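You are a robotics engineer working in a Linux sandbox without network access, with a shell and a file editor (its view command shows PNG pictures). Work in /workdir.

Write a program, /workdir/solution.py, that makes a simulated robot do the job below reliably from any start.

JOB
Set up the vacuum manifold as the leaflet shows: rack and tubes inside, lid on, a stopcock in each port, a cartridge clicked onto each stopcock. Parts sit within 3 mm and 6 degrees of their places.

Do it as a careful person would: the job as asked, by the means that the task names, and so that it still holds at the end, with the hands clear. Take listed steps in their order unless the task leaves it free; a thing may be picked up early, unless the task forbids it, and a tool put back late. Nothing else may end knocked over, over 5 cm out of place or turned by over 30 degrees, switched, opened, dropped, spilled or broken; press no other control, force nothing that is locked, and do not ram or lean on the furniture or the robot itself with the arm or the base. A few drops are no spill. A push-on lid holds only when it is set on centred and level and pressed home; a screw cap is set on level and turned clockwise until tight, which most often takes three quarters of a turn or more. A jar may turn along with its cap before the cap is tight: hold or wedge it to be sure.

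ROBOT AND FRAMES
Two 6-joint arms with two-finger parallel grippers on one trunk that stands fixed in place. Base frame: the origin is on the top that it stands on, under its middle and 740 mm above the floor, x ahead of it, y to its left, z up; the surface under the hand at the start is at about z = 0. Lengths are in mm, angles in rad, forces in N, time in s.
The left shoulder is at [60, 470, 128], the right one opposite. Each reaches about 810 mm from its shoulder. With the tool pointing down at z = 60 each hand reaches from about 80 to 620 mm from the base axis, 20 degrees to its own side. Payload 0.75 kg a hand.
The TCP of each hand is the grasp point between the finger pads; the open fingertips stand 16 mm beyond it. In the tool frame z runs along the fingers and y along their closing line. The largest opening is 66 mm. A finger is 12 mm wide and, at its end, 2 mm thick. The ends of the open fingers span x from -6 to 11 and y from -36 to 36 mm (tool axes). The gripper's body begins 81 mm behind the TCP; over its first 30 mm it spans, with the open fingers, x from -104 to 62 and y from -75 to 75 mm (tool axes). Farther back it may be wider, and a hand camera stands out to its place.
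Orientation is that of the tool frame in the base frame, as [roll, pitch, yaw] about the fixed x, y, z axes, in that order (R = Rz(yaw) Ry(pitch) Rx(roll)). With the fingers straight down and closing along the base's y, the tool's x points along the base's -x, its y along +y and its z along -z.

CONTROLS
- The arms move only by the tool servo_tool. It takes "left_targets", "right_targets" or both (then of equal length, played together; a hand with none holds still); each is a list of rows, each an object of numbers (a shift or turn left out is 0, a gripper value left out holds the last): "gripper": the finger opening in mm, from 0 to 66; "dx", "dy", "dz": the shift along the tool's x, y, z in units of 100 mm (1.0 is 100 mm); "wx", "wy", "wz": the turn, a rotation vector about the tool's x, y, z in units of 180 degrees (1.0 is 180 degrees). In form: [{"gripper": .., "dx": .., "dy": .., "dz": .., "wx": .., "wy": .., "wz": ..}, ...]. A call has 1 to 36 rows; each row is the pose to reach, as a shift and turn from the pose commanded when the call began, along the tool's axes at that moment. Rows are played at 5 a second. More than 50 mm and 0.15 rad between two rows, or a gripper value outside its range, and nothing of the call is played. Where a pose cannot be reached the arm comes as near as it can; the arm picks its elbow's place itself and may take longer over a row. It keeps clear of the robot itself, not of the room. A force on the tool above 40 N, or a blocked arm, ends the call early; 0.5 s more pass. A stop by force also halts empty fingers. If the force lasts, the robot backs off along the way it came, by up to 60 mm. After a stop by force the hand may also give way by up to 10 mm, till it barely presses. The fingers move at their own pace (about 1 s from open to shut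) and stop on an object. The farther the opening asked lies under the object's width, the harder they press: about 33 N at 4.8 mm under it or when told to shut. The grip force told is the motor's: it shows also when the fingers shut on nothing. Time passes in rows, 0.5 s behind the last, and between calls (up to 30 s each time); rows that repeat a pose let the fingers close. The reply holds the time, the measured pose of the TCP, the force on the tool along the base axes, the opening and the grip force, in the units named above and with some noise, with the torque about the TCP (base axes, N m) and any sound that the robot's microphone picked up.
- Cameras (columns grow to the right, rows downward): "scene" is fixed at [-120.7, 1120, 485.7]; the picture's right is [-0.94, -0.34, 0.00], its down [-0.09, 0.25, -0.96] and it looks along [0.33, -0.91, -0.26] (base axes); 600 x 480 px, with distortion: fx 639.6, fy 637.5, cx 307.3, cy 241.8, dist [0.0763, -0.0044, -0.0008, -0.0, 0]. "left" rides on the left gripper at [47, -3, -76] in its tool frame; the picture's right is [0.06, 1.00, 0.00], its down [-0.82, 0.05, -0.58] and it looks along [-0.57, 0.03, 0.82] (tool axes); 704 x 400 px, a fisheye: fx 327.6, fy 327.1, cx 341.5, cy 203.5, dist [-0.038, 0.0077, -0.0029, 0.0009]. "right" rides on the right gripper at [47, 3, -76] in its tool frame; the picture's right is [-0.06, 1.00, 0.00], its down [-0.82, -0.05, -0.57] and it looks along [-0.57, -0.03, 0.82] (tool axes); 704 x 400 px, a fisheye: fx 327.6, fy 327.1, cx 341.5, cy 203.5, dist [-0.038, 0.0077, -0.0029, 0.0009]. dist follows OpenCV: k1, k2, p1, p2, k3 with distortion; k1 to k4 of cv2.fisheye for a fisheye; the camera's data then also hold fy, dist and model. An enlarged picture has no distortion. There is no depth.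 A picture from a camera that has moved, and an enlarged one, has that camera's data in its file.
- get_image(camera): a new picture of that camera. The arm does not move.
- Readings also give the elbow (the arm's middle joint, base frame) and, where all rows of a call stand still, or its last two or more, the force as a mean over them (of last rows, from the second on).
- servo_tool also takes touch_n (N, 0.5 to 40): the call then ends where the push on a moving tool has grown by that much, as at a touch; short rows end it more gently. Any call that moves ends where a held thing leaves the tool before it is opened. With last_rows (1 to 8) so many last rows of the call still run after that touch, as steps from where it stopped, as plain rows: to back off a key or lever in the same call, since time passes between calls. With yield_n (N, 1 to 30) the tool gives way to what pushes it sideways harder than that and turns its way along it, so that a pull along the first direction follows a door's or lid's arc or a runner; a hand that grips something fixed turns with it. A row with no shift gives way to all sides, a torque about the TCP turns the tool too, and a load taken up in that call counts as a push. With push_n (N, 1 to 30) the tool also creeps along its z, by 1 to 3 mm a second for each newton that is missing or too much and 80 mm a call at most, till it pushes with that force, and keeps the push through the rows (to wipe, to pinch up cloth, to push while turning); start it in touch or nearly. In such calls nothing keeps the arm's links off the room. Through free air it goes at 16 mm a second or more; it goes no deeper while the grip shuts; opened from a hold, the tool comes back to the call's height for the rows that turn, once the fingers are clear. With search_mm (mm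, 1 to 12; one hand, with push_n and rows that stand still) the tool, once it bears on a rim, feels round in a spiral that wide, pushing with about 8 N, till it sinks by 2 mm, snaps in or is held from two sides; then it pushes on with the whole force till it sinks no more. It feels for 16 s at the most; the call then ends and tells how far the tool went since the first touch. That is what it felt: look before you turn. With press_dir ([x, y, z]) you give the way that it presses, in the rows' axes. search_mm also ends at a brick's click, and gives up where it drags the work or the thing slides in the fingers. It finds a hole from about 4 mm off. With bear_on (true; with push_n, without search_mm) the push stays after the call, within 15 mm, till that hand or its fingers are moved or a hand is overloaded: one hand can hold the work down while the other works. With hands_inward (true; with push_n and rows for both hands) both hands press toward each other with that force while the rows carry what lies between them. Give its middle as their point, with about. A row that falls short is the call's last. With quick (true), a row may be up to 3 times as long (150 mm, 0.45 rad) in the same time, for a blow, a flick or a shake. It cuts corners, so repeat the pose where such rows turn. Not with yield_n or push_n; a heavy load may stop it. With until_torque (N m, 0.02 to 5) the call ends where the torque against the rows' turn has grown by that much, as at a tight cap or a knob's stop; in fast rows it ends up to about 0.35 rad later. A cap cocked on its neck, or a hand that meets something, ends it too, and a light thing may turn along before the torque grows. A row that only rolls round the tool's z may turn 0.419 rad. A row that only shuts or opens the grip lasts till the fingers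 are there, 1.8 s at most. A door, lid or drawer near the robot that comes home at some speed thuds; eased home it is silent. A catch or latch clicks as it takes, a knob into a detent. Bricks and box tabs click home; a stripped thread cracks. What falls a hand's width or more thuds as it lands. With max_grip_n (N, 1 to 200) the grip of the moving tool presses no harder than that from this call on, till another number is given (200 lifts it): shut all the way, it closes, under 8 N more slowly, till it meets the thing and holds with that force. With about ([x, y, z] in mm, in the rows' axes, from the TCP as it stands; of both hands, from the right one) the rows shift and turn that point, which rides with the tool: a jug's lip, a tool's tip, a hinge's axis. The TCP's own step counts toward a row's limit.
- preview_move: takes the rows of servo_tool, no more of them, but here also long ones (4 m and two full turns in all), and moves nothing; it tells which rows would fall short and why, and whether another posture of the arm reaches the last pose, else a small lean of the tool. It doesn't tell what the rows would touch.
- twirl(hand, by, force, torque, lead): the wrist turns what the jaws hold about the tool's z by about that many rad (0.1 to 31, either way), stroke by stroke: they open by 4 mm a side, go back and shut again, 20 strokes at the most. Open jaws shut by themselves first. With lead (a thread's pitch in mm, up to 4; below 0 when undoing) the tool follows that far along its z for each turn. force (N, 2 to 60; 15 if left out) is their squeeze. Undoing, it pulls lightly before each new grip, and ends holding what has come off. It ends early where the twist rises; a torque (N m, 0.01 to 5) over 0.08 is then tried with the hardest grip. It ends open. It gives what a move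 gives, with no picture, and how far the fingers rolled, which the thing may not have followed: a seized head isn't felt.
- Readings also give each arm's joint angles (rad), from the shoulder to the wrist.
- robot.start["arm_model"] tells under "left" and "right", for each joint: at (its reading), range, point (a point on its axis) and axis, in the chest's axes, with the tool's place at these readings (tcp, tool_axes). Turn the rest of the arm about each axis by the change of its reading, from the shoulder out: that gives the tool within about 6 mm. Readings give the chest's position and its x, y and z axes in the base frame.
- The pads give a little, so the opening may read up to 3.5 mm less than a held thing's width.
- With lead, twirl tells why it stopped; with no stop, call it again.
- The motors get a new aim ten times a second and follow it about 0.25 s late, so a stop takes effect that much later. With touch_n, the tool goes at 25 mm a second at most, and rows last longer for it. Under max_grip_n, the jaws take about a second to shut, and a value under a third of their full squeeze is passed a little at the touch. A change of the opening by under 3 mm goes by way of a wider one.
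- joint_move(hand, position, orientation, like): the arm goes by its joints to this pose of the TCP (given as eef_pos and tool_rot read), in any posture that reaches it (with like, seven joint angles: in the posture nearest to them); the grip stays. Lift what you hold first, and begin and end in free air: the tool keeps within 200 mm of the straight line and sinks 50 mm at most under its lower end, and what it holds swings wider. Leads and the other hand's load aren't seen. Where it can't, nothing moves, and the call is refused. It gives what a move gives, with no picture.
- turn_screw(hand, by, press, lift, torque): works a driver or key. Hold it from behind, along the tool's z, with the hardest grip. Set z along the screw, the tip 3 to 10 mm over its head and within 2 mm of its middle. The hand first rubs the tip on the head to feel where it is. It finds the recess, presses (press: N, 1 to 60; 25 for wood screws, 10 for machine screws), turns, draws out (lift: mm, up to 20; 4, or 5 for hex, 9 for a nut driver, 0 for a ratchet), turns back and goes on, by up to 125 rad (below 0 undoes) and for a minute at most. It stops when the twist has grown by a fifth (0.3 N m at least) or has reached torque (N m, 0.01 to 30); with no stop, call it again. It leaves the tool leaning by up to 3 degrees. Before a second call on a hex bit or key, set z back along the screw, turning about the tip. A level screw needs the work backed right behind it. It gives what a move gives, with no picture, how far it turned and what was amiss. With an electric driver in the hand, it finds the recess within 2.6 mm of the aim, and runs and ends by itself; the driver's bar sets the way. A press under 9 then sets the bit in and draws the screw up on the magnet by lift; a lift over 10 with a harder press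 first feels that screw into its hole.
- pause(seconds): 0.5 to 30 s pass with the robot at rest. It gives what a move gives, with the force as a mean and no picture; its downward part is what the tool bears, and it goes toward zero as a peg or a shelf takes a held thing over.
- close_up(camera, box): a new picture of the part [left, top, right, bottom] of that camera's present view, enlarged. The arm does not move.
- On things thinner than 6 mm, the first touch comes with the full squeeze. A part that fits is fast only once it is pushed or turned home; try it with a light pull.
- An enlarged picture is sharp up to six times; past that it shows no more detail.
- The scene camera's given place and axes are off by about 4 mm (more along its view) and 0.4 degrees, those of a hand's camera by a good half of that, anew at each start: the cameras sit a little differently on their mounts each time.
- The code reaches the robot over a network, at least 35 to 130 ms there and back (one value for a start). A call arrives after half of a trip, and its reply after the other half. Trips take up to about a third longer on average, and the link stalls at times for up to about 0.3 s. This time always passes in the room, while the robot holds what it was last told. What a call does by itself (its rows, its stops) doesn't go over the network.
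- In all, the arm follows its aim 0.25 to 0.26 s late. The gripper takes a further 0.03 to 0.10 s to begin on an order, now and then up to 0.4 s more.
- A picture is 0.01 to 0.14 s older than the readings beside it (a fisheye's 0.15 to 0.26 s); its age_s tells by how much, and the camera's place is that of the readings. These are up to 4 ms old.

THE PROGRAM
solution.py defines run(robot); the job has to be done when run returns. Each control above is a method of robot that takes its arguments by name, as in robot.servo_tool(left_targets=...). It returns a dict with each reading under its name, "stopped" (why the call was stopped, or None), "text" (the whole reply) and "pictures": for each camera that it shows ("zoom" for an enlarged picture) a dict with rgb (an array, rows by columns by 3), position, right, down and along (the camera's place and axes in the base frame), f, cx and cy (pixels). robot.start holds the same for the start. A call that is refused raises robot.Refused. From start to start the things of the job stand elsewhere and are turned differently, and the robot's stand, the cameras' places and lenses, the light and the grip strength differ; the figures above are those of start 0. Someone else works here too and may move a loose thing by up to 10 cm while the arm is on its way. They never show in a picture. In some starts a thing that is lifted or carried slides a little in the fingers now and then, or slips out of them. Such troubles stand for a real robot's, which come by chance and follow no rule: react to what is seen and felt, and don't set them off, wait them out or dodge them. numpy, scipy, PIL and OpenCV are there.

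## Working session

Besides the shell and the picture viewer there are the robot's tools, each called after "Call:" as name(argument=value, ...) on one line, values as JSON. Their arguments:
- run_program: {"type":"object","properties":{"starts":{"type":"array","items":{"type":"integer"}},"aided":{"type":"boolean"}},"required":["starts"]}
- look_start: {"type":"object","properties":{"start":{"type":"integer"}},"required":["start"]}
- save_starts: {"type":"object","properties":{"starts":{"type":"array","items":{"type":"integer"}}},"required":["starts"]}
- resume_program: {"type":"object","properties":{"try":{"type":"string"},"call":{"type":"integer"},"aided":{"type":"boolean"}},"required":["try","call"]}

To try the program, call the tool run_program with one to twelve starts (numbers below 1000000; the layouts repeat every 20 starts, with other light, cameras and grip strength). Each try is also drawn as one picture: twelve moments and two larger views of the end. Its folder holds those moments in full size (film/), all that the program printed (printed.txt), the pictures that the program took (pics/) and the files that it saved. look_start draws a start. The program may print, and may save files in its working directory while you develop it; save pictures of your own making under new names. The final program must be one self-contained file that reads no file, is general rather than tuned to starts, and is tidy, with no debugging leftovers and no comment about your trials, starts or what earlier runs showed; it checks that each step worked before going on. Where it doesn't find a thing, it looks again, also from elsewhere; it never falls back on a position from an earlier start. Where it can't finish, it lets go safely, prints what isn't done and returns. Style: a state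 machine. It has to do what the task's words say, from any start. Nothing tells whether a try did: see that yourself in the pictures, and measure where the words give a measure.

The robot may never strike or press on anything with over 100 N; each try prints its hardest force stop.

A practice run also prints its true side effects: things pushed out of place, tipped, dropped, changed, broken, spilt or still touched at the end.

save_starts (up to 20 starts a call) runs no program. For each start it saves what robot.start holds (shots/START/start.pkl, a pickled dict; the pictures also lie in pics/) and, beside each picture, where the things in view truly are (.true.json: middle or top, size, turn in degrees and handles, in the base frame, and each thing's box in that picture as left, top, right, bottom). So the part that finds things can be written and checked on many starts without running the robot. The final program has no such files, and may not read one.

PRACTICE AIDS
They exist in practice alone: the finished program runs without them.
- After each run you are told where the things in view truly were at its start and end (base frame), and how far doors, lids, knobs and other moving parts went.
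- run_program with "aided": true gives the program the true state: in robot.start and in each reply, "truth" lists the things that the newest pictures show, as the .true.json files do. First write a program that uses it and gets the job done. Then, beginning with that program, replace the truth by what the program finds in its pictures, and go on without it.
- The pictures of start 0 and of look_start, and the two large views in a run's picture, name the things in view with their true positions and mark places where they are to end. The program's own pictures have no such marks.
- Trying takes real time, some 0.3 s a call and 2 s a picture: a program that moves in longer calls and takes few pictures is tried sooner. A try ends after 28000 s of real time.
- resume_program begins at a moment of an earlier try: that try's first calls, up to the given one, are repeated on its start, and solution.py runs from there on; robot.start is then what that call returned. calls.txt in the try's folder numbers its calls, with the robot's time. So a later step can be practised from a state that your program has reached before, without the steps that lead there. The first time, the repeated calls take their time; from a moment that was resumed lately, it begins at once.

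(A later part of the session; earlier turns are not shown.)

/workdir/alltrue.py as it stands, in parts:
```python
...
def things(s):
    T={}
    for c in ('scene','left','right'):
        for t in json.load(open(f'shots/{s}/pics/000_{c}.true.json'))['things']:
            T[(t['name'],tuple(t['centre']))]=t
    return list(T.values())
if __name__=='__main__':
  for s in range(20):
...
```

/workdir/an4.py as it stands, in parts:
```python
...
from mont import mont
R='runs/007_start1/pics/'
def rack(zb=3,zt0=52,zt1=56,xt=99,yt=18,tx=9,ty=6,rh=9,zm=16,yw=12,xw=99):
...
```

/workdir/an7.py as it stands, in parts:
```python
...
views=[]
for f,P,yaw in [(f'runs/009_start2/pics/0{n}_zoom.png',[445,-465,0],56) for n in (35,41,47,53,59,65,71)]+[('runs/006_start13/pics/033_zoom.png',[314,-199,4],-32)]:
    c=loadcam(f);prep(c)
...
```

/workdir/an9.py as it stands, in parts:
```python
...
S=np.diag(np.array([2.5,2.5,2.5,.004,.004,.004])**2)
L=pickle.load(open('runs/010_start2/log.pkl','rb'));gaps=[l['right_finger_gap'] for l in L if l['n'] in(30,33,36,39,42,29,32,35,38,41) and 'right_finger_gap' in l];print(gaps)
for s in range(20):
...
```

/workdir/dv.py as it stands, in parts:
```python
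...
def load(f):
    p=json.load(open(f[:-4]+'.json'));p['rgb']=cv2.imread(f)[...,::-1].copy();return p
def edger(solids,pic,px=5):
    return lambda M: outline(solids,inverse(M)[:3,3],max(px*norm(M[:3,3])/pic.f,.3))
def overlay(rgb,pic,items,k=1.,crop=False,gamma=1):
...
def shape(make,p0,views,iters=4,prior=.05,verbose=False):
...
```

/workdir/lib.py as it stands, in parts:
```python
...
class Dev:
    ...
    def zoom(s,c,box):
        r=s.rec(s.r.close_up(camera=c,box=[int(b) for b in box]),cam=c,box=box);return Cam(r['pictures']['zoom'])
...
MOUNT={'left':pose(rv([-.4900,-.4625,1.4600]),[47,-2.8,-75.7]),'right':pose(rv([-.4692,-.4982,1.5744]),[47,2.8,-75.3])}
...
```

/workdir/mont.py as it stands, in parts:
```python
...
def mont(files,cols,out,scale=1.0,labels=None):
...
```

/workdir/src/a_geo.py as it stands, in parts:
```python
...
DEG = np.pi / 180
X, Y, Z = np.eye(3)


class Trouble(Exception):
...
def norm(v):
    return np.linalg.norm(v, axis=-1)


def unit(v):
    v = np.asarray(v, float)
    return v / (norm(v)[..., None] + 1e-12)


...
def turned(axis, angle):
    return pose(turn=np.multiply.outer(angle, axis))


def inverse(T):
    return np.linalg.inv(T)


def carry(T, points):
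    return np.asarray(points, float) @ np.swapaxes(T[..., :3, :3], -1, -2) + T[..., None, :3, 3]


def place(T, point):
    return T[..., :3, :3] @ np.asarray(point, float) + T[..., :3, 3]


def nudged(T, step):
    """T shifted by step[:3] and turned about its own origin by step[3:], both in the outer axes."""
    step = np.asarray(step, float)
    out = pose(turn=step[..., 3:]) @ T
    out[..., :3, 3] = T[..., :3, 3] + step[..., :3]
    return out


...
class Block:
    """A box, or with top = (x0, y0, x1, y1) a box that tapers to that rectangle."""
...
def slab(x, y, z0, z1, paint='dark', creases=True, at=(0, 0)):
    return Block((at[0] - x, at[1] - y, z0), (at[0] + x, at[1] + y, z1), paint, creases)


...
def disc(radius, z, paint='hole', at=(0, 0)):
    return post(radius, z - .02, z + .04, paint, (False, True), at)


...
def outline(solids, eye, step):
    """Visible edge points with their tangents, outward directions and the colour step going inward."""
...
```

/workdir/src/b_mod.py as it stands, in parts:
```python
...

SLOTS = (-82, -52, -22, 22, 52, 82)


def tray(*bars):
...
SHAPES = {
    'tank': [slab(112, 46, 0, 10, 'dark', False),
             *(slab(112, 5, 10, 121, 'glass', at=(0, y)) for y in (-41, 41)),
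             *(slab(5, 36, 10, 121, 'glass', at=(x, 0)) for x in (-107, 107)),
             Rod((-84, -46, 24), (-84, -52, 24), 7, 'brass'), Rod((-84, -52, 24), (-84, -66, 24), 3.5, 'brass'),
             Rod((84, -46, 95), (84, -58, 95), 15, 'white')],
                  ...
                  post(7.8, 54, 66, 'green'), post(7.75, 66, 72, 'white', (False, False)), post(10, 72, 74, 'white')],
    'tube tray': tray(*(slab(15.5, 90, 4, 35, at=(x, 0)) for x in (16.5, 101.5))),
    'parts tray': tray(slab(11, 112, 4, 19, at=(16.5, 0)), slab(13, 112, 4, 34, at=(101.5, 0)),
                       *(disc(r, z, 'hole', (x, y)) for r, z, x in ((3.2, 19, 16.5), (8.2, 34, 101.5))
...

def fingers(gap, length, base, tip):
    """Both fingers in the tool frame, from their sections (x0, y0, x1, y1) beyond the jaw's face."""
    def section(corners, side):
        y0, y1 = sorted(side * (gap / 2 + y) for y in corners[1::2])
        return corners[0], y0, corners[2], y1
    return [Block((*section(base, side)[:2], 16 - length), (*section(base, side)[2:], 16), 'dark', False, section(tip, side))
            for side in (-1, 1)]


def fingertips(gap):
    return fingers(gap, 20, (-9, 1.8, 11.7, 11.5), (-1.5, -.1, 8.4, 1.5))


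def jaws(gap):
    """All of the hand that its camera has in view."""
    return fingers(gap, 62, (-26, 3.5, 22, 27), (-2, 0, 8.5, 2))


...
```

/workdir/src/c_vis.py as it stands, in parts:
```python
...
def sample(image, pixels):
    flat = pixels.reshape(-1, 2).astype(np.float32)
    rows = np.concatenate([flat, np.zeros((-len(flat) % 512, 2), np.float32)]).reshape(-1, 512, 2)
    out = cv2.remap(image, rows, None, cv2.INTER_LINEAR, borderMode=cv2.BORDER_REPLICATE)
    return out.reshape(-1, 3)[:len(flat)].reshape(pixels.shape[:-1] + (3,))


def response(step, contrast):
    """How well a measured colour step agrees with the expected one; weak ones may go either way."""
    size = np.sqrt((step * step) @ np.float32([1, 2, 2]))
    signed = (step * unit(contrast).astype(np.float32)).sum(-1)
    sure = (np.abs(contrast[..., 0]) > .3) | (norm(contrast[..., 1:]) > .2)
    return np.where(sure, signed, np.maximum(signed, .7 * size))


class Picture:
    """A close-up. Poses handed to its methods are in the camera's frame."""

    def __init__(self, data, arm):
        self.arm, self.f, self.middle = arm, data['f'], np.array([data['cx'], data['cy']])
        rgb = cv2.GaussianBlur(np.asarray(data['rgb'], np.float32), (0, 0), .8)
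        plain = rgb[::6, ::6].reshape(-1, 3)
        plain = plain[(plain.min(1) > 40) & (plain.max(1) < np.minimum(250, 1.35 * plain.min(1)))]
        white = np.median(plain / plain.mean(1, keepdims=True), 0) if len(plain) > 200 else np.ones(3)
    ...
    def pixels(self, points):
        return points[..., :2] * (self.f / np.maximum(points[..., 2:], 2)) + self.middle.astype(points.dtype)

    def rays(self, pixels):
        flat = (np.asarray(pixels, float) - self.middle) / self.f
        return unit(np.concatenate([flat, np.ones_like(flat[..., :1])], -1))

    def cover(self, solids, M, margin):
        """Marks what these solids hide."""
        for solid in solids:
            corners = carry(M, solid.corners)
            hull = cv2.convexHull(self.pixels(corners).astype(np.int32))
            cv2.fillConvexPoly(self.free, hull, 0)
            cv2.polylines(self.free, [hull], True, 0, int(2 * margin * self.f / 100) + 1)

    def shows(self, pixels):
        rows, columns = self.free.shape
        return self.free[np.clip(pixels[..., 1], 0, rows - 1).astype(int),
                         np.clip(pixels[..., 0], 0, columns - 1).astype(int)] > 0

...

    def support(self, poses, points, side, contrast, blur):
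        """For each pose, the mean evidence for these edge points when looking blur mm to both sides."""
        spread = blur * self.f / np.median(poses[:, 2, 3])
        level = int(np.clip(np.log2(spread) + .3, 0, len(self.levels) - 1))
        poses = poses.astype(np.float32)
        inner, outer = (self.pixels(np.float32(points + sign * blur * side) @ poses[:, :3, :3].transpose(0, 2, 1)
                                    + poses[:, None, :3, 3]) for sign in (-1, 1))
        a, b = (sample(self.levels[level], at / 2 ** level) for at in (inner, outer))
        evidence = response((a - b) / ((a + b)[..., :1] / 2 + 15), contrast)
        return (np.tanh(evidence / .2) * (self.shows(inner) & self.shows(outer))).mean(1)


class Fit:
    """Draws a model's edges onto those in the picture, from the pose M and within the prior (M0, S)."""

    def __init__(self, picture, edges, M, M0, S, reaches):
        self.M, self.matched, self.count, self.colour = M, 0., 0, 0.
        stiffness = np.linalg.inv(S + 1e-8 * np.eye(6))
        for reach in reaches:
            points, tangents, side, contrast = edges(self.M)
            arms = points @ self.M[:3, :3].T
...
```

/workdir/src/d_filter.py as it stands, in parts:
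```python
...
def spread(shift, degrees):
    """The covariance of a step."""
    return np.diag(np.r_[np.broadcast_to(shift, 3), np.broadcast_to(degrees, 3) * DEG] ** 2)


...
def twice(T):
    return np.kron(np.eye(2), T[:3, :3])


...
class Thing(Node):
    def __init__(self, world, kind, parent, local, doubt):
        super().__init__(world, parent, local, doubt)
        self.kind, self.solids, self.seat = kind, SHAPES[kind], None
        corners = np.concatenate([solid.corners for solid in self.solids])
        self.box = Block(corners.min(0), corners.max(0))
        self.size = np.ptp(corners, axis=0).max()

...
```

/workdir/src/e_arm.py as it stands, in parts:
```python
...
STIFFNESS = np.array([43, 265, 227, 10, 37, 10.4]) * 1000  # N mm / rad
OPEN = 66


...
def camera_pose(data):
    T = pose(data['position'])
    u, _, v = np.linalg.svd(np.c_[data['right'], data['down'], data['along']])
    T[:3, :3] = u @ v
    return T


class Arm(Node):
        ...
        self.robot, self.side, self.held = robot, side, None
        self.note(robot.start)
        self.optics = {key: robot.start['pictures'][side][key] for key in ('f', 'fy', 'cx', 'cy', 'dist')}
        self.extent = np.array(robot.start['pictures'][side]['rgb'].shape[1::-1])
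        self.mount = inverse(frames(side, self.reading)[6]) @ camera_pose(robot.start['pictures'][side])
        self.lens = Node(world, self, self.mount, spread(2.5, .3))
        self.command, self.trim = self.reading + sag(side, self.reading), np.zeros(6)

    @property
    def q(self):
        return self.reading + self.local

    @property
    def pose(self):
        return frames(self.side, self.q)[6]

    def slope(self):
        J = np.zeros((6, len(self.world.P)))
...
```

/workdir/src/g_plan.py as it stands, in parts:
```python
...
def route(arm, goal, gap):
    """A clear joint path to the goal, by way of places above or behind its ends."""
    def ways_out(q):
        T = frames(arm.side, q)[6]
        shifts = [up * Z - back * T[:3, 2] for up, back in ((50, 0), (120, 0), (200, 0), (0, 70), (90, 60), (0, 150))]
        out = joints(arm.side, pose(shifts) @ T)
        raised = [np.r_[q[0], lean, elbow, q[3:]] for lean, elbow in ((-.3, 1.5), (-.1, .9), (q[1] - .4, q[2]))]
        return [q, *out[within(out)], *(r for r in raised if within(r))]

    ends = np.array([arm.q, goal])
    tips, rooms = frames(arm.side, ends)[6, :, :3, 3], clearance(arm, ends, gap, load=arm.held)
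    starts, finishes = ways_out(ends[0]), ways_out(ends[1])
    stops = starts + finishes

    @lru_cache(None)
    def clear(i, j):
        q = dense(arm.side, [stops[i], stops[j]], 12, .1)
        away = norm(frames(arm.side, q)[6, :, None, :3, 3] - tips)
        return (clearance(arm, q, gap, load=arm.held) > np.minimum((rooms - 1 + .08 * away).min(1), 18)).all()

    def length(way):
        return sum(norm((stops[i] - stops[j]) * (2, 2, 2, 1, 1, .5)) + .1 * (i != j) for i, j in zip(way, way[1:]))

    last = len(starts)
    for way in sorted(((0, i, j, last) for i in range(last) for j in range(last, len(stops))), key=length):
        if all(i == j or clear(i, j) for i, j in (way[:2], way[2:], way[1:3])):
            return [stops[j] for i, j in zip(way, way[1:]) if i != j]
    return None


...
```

View /workdir/v/a.png

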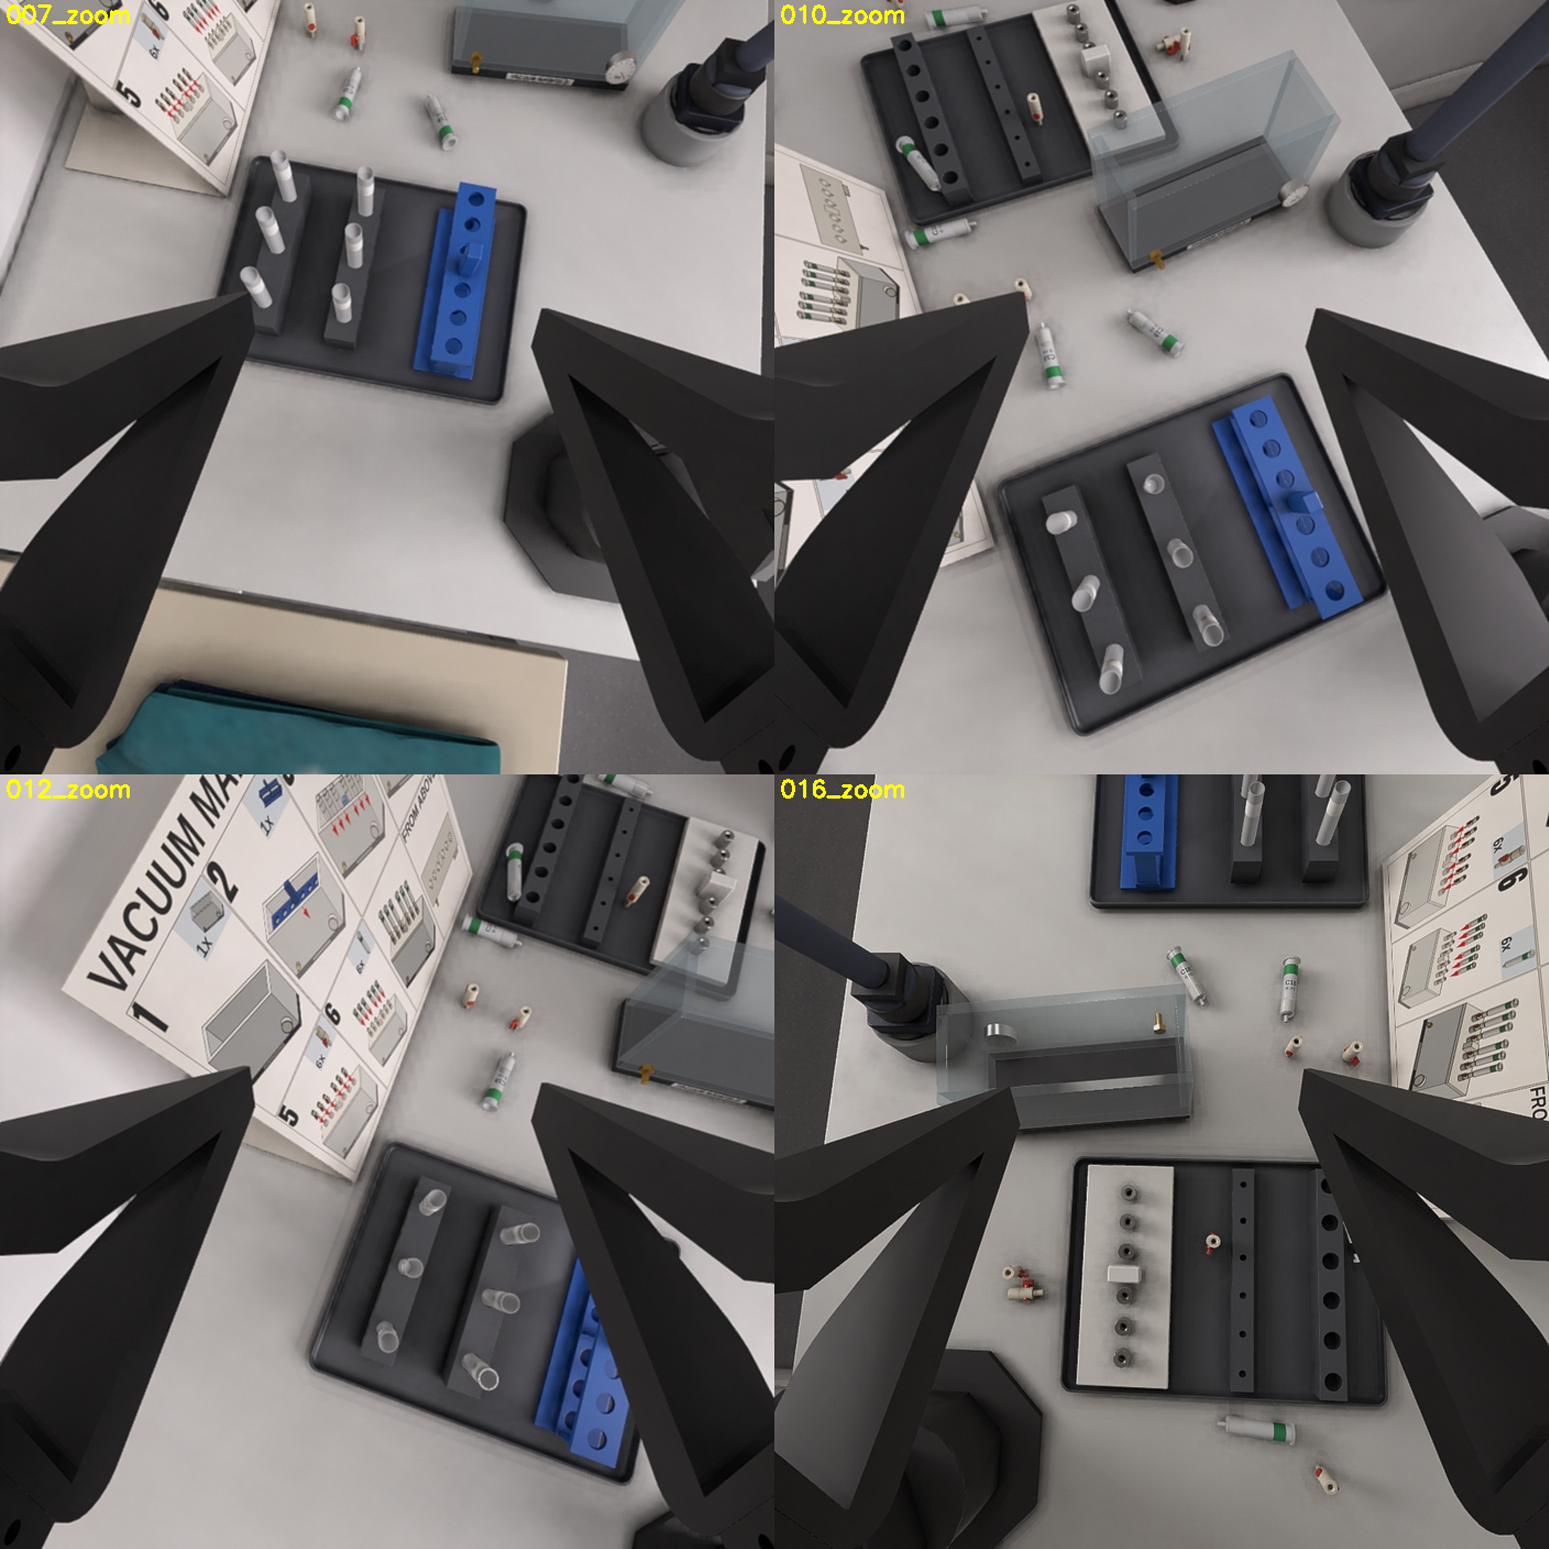

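```bash
cd /workdir; python3 - <<'EOF'
s=open('src/c_vis.py').read()
a=s.index('    def support(');b=s.index('class Fit:')
s=s[:a]+'''    def support(self, kind, poses, blur):
        """For each pose, the mean evidence for that kind's edges when looking blur mm to both sides of them."""
        eyes = unit(-np.einsum('nji,nj->ni', poses[:, :3, :3], place(poses, bounds(kind).corners.mean(0))))
        keys, which = np.unique(np.round(eyes * 3.5).astype(int), axis=0, return_inverse=True)
        points, side, contrast = np.stack([template(kind, tuple(key)) for key in keys], 1)[:, which.ravel()]
        level = int(np.clip(np.log2(blur * self.f / max(np.median(poses[:, 2, 3]), 50)) + .3, 0, len(self.levels) - 1))
        poses = poses.astype(np.float32)
        inner, outer = (self.pixels((points + sign * np.float32(blur) * side) @ poses[:, :3, :3].transpose(0, 2, 1)
                                    + poses[:, None, :3, 3]) for sign in (-1, 1))
        a, b = (sample(self.levels[level], at / 2 ** level) for at in (inner, outer))
        evidence = response((a - b) / ((a + b)[..., :1] / 2 + 15), contrast)
        return (np.tanh(evidence / .25) * (self.shows(inner) & self.shows(outer))).mean(1)

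    def sift(self, kind, poses, S, blurs):
        """Keeps the best supported poses and scatters new ones round them, ever more finely; best first."""
        for blur, finer in zip(blurs, blurs[1:]):
            best = poses[np.argsort(-self.support(kind, poses, blur))[:30]]
            steps = RANDOM.multivariate_normal(np.zeros(6), S * (finer / blurs[0]) ** 2, (12, len(best)))
            poses = np.r_[best, nudged(best + np.zeros((12, 1, 1, 1)), steps).reshape(-1, 4, 4)]
        return poses[np.argsort(-self.support(kind, poses, blurs[-1]))]


'''+s[b:]
s=s.replace('''class Picture:''','''@lru_cache(None)
def template(kind, direction):
    """A few edge points of that kind as seen from that direction, favouring the ones that stand out."""
    box = bounds(kind).corners
    points, _, side, contrast = outline(SHAPES[kind], box.mean(0) + 350 * unit(direction), norm(box[-1] - box[0]) / 40)
    worth = np.cumsum(np.minimum(norm(contrast), .5) + .06)
    return np.float32([points, side, contrast])[:, np.searchsorted(worth, (np.arange(56) + .5) / 56 * worth[-1])]


class Picture:''')
open('src/c_vis.py','w').write(s)
s=open('src/a_geo.py').read()
s=s.replace("X, Y, Z = np.eye(3)\n","X, Y, Z = np.eye(3)\nRANDOM = np.random.default_rng(0)\n")
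open('src/a_geo.py','w').write(s)
s=open('src/b_mod.py').read()
s=s.replace('''def fingers(gap, length''','''@lru_cache(None)
def bounds(kind):
    corners = np.concatenate([solid.corners for solid in SHAPES[kind]])
    return Block(corners.min(0), corners.max(0))


def fingers(gap, length''')
s=s.replace('''    return fingers(gap, 62''','''    return fingers(gap, 62''')
s=s.replace('''def fingertips(gap):
    return fingers(gap, 20, (-9, 1.8, 11.7, 11.5), (-1.5, -.1, 8.4, 1.5))


''','')
s=s.replace('''def jaws(gap):''','''SHAPES['fingertips'] = fingers(OPEN, 20, (-9, 1.8, 11.7, 11.5), (-1.5, -.1, 8.4, 1.5))


def jaws(gap):''').replace("SLOTS = (-82, -52, -22, 22, 52, 82)\n","SLOTS = (-82, -52, -22, 22, 52, 82)\nOPEN = 66\n")
open('src/b_mod.py','w').write(s)
s=open('src/e_arm.py').read().replace("OPEN = 66\n","");open('src/e_arm.py','w').write(s)
s=open('src/d_filter.py').read()
a=s.index('        self.kind, self.solids');b=s.index('    @property\n    def middle')
s=s[:a]+'''        self.kind, self.solids, self.box, self.seat = kind, SHAPES[kind], bounds(kind), None
        self.size = np.ptp(self.box.corners, axis=0).max()

'''+s[b:]
open('src/d_filter.py','w').write(s)
EOF
cat > t2.py <<'EOF'
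from dv import *
from alltrue import things
NM={'vacuum tank':'tank','collection rack':'rack','manifold lid':'lid'}
def search(pic,C,Sc,kind,n=12000,blurs=(12,12,8,5,3,2)):
    px=RANDOM.uniform(0,704,(n*2,2));px=px[pic.shows(px)][:n];d=pic.rays(px)@C[:3,:3].T;p=C[:3,3]-d*(C[2,3]/d[:,2:])
    k=(d[:,2]<-.3)&(p[:,0]>0)&(p[:,0]<700)&(np.abs(p[:,1])<560);p=p[k]
    W=pose(p,np.outer(RANDOM.uniform(-np.pi,np.pi,len(p)),Z));R=twice(C).T
    S=R@spread((10,10,5),(1.5,1.5,6))@R.T
    P=pic.sift(kind,inverse(C)@W,S,blurs);out=[]
    for M in (P[0],P[0]@turned(Z,np.pi)):
        F=Fit(pic,edger(SHAPES[kind],pic),M,M,R@spread((20,20,10),(2.5,2.5,10))@R.T,(8,5,3))
        if F.count: out.append(F)
    return max(out,key=lambda F:F.merit) if out else None
if __name__=='__main__':
  for st in map(int,sys.argv[1:]):
    T={NM[t['name']]:t for t in things(st%20) if t['name'] in NM};ims=[]
    for i,f in enumerate(sorted(glob.glob(f'runs/011_start{st}/pics/*zoom.png'))):
        p=load(f);h='left' if i<3 else 'right';pic=Picture(p,None);pic.cover(jaws(66),inverse(lib.MOUNT[h]),3);C=camera_pose(p);it=[];o=''
        t=time.time()
        for kind,col in zip(('tank','rack','lid','tube tray','parts tray'),((0,255,0),(0,255,255),(0,0,255),(255,0,255),(255,255,0))):
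            F=search(pic,C,None,kind)
            if F is None: continue
            W=C@F.M;e=norm(W[:2,3]-T[kind]['centre'][:2]) if kind in T else W[1,3]
            o+=f'{kind[:5]} {e:4.0f} m{F.merit:.2f} q{F.matched:.2f} n{F.count:4d} |'
            if F.merit>.25: it.append((SHAPES[kind],F.M,col))
        print(i,o,round(time.time()-t,1));ims.append(overlay(p['rgb'],pic,it,.7))
    mont(ims,4,'v/a.png')
EOF
python3 t2.py 42
```

```text
0 tank  330 m0.25 q0.30 n 755 |rack    4 m0.54 q0.57 n 371 |lid  553 m0.25 q0.34 n 257 |tube   265 m0.59 q0.68 n 463 |parts  265 m0.49 q0.58 n 545 | 6.6
1 tank  262 m0.41 q0.47 n 436 |rack    4 m0.50 q0.54 n 312 |lid    7 m0.78 q0.89 n 200 |tube   267 m0.72 q0.79 n 384 |parts -284 m0.65 q0.72 n 431 | 3.7
2 tank  248 m0.34 q0.40 n 578 |rack   54 m0.12 q0.15 n 275 |lid    8 m0.68 q0.78 n 183 |tube  -286 m0.52 q0.60 n 356 |parts -284 m0.53 q0.59 n 411 | 3.2
3 tank    9 m0.58 q0.76 n 629 |rack    7 m0.63 q0.70 n 192 |lid    1 m0.80 q0.86 n 277 |tube  -280 m0.50 q0.63 n 342 |parts  269 m0.51 q0.56 n 324 | 3.7
4 tank    8 m0.57 q0.74 n 712 |rack  581 m0.17 q0.24 n 275 |lid    3 m0.72 q0.79 n 224 |tube  -281 m0.43 q0.56 n 364 |parts -280 m0.57 q0.66 n 446 | 2.9
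5 tank  361 m0.35 q0.42 n 779 |rack  530 m0.15 q0.19 n 379 |lid  126 m0.28 q0.37 n 232 |tube  -284 m0.53 q0.60 n 393 |parts  320 m0.76 q0.87 n  86 | 3.0
6 tank   10 m0.59 q0.80 n 756 |rack  743 m0.12 q0.15 n 377 |lid   35 m0.52 q0.56 n 274 |tube   -17 m0.27 q0.30 n 434 |parts -185 m0.30 q0.35 n 304 | 2.8
7 tank  425 m0.22 q0.30 n 522 |rack  649 m0.15 q0.20 n 358 |lid  253 m0.25 q0.34 n 237 |tube  -515 m0.21 q0.25 n 367 |parts -283 m0.28 q0.36 n 484 | 2.4
```

View /workdir/v/a.png

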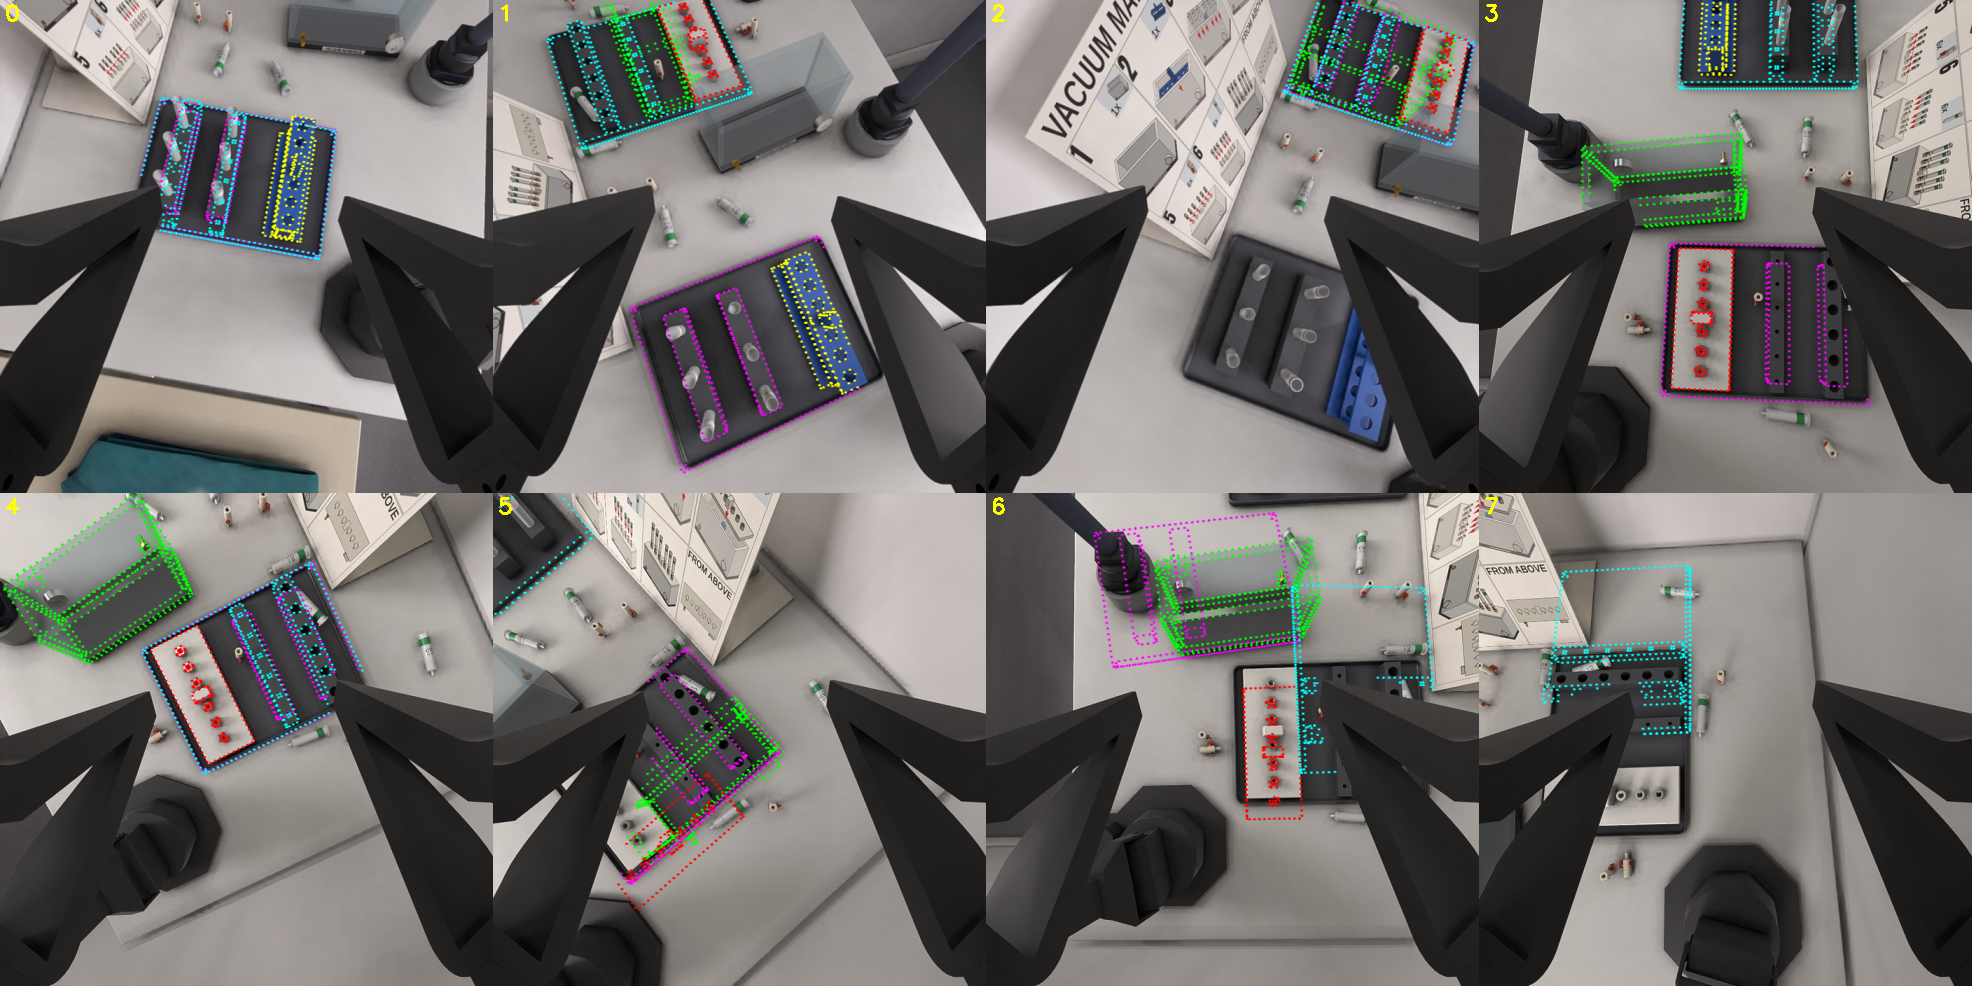

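```bash
cd /workdir; cat > t3.py <<'EOF'
from t2 import *
import lib
def gather(kind,name,files,lim=25):
    V=[]
    for f in files:
        st=int(f.split('start')[1].split('/')[0]);p=load(f)
        if p['rgb'].shape[0]!=704: continue
        C=camera_pose(p);T=[t for t in things(st%20) if t['name']==name][0]
        W=pose((*T['centre'][:2],T['foot_top_z'][0]),Z*T['yaw']*DEG)
        if kind=='tank': W=W@pose((0,10,0))
        M=inverse(C)@W;pic=Picture(p,None);pic.cover(jaws(66),inverse(lib.MOUNT['left']),4)
        if M[2,3]<80: continue
        u=pic.pixels(carry(M,edger(SHAPES[kind],pic)(M)[0]))
        if pic.shows(u).mean()<.6: continue
        R=twice(C).T;S=R@spread(10,2.5)@R.T
        P=pic.sift(kind,nudged(M+np.zeros((1500,1,1)),RANDOM.multivariate_normal(np.zeros(6),S,1500)),S/3,(6,6,4,3,2,1.3))
        F=Fit(pic,edger(SHAPES[kind],pic),P[0],M,S,(8,5,3))
        if F.count and F.matched>.45: V.append(dict(pic=pic,M=F.M,M0=M,S=S,rgb=p['rgb'],f=f,q=F.matched))
    V.sort(key=lambda v:norm(v['M'][:3,3]));print(kind,len(V),[(int(norm(v['M'][:3,3])),round(float(v['q']),2)) for v in V]);return V
near=sorted(sum([glob.glob(f'runs/{r}/pics/*zoom.png') for r in('006_start13','007_start1','009_start2','010_start2')],[]))
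far=sorted(glob.glob('runs/011_start4[0468]/pics/*zoom.png'))
def show(V,mk,p,n=6,k=1,out='v/a.png'): mont([overlay(v['rgb'],v['pic'],[(mk(*p),v['M'])],k,True,.7) for v in V[:n]],3,out)
if __name__=='__main__':
    V=gather('rack','collection rack',near+far)[:12]
    def mk(b=3,l0=12,l1=15.6,t0=51,t1=54.5,px=98.5,py=18,wx=97,wy=12,wt=1.5,tx=8.5,ty=6,top=96,r=8.7,s1=22,s2=52,s3=82,r2=8.7):
        SL=(-s3,-s2,-s1,s1,s2,s3)
        return [slab(99,33,0,b,'blue',False),slab(px,py,l0,l1,'blue'),slab(px,py,t0,t1,'blue'),*(slab(wt,wy,b,t0,'blue',at=(x,0)) for x in(-wx,0,wx)),slab(tx,ty,t1,top,'blue'),*(disc(r,t1,'blue',(x,0)) for x in SL),*(disc(r2,l1,'blue',(x,0)) for x in SL)]
    p,sd=shape(mk,mk.__defaults__,V,7);print(dict(zip(mk.__code__.co_varnames,p.round(1).tolist())),sd,[round(float(v['fit'].matched),2) for v in V]);show(V,mk,p)
EOF
time python3 t3.py
```

```text
rack 12 [(278, 0.54), (350, 0.51), (369, 0.54), (393, 0.52), (533, 0.67), (536, 0.68), (539, 0.48), (659, 0.59), (673, 0.58), (702, 0.47), (745, 0.65), (816, 0.55)]
{'b': 1.9, 'l0': 16.9, 'l1': 17.0, 't0': 53.9, 't1': 53.9, 'px': 99.0, 'py': 20.1, 'wx': 98.8, 'wy': 12.1, 'wt': 0.3, 'tx': 7.7, 'ty': 6.8, 'top': 94.8, 'r': 8.5, 's1': 22.1, 's2': 52.1, 's3': 82.0, 'r2': 7.4} [0.32 0.97 0.86 0.19 0.15 0.16 0.06 0.24 0.14 0.23 0.19 0.11 0.4  0.08 0.24 0.21 0.21 0.34] [0.62, 0.68, 0.53, 0.68, 0.62, 0.74, 0.49, 0.57, 0.57, 0.43, 0.66, 0.6]
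real	1m8.166s
user	1m5.407s
sys	0m0.971s
```

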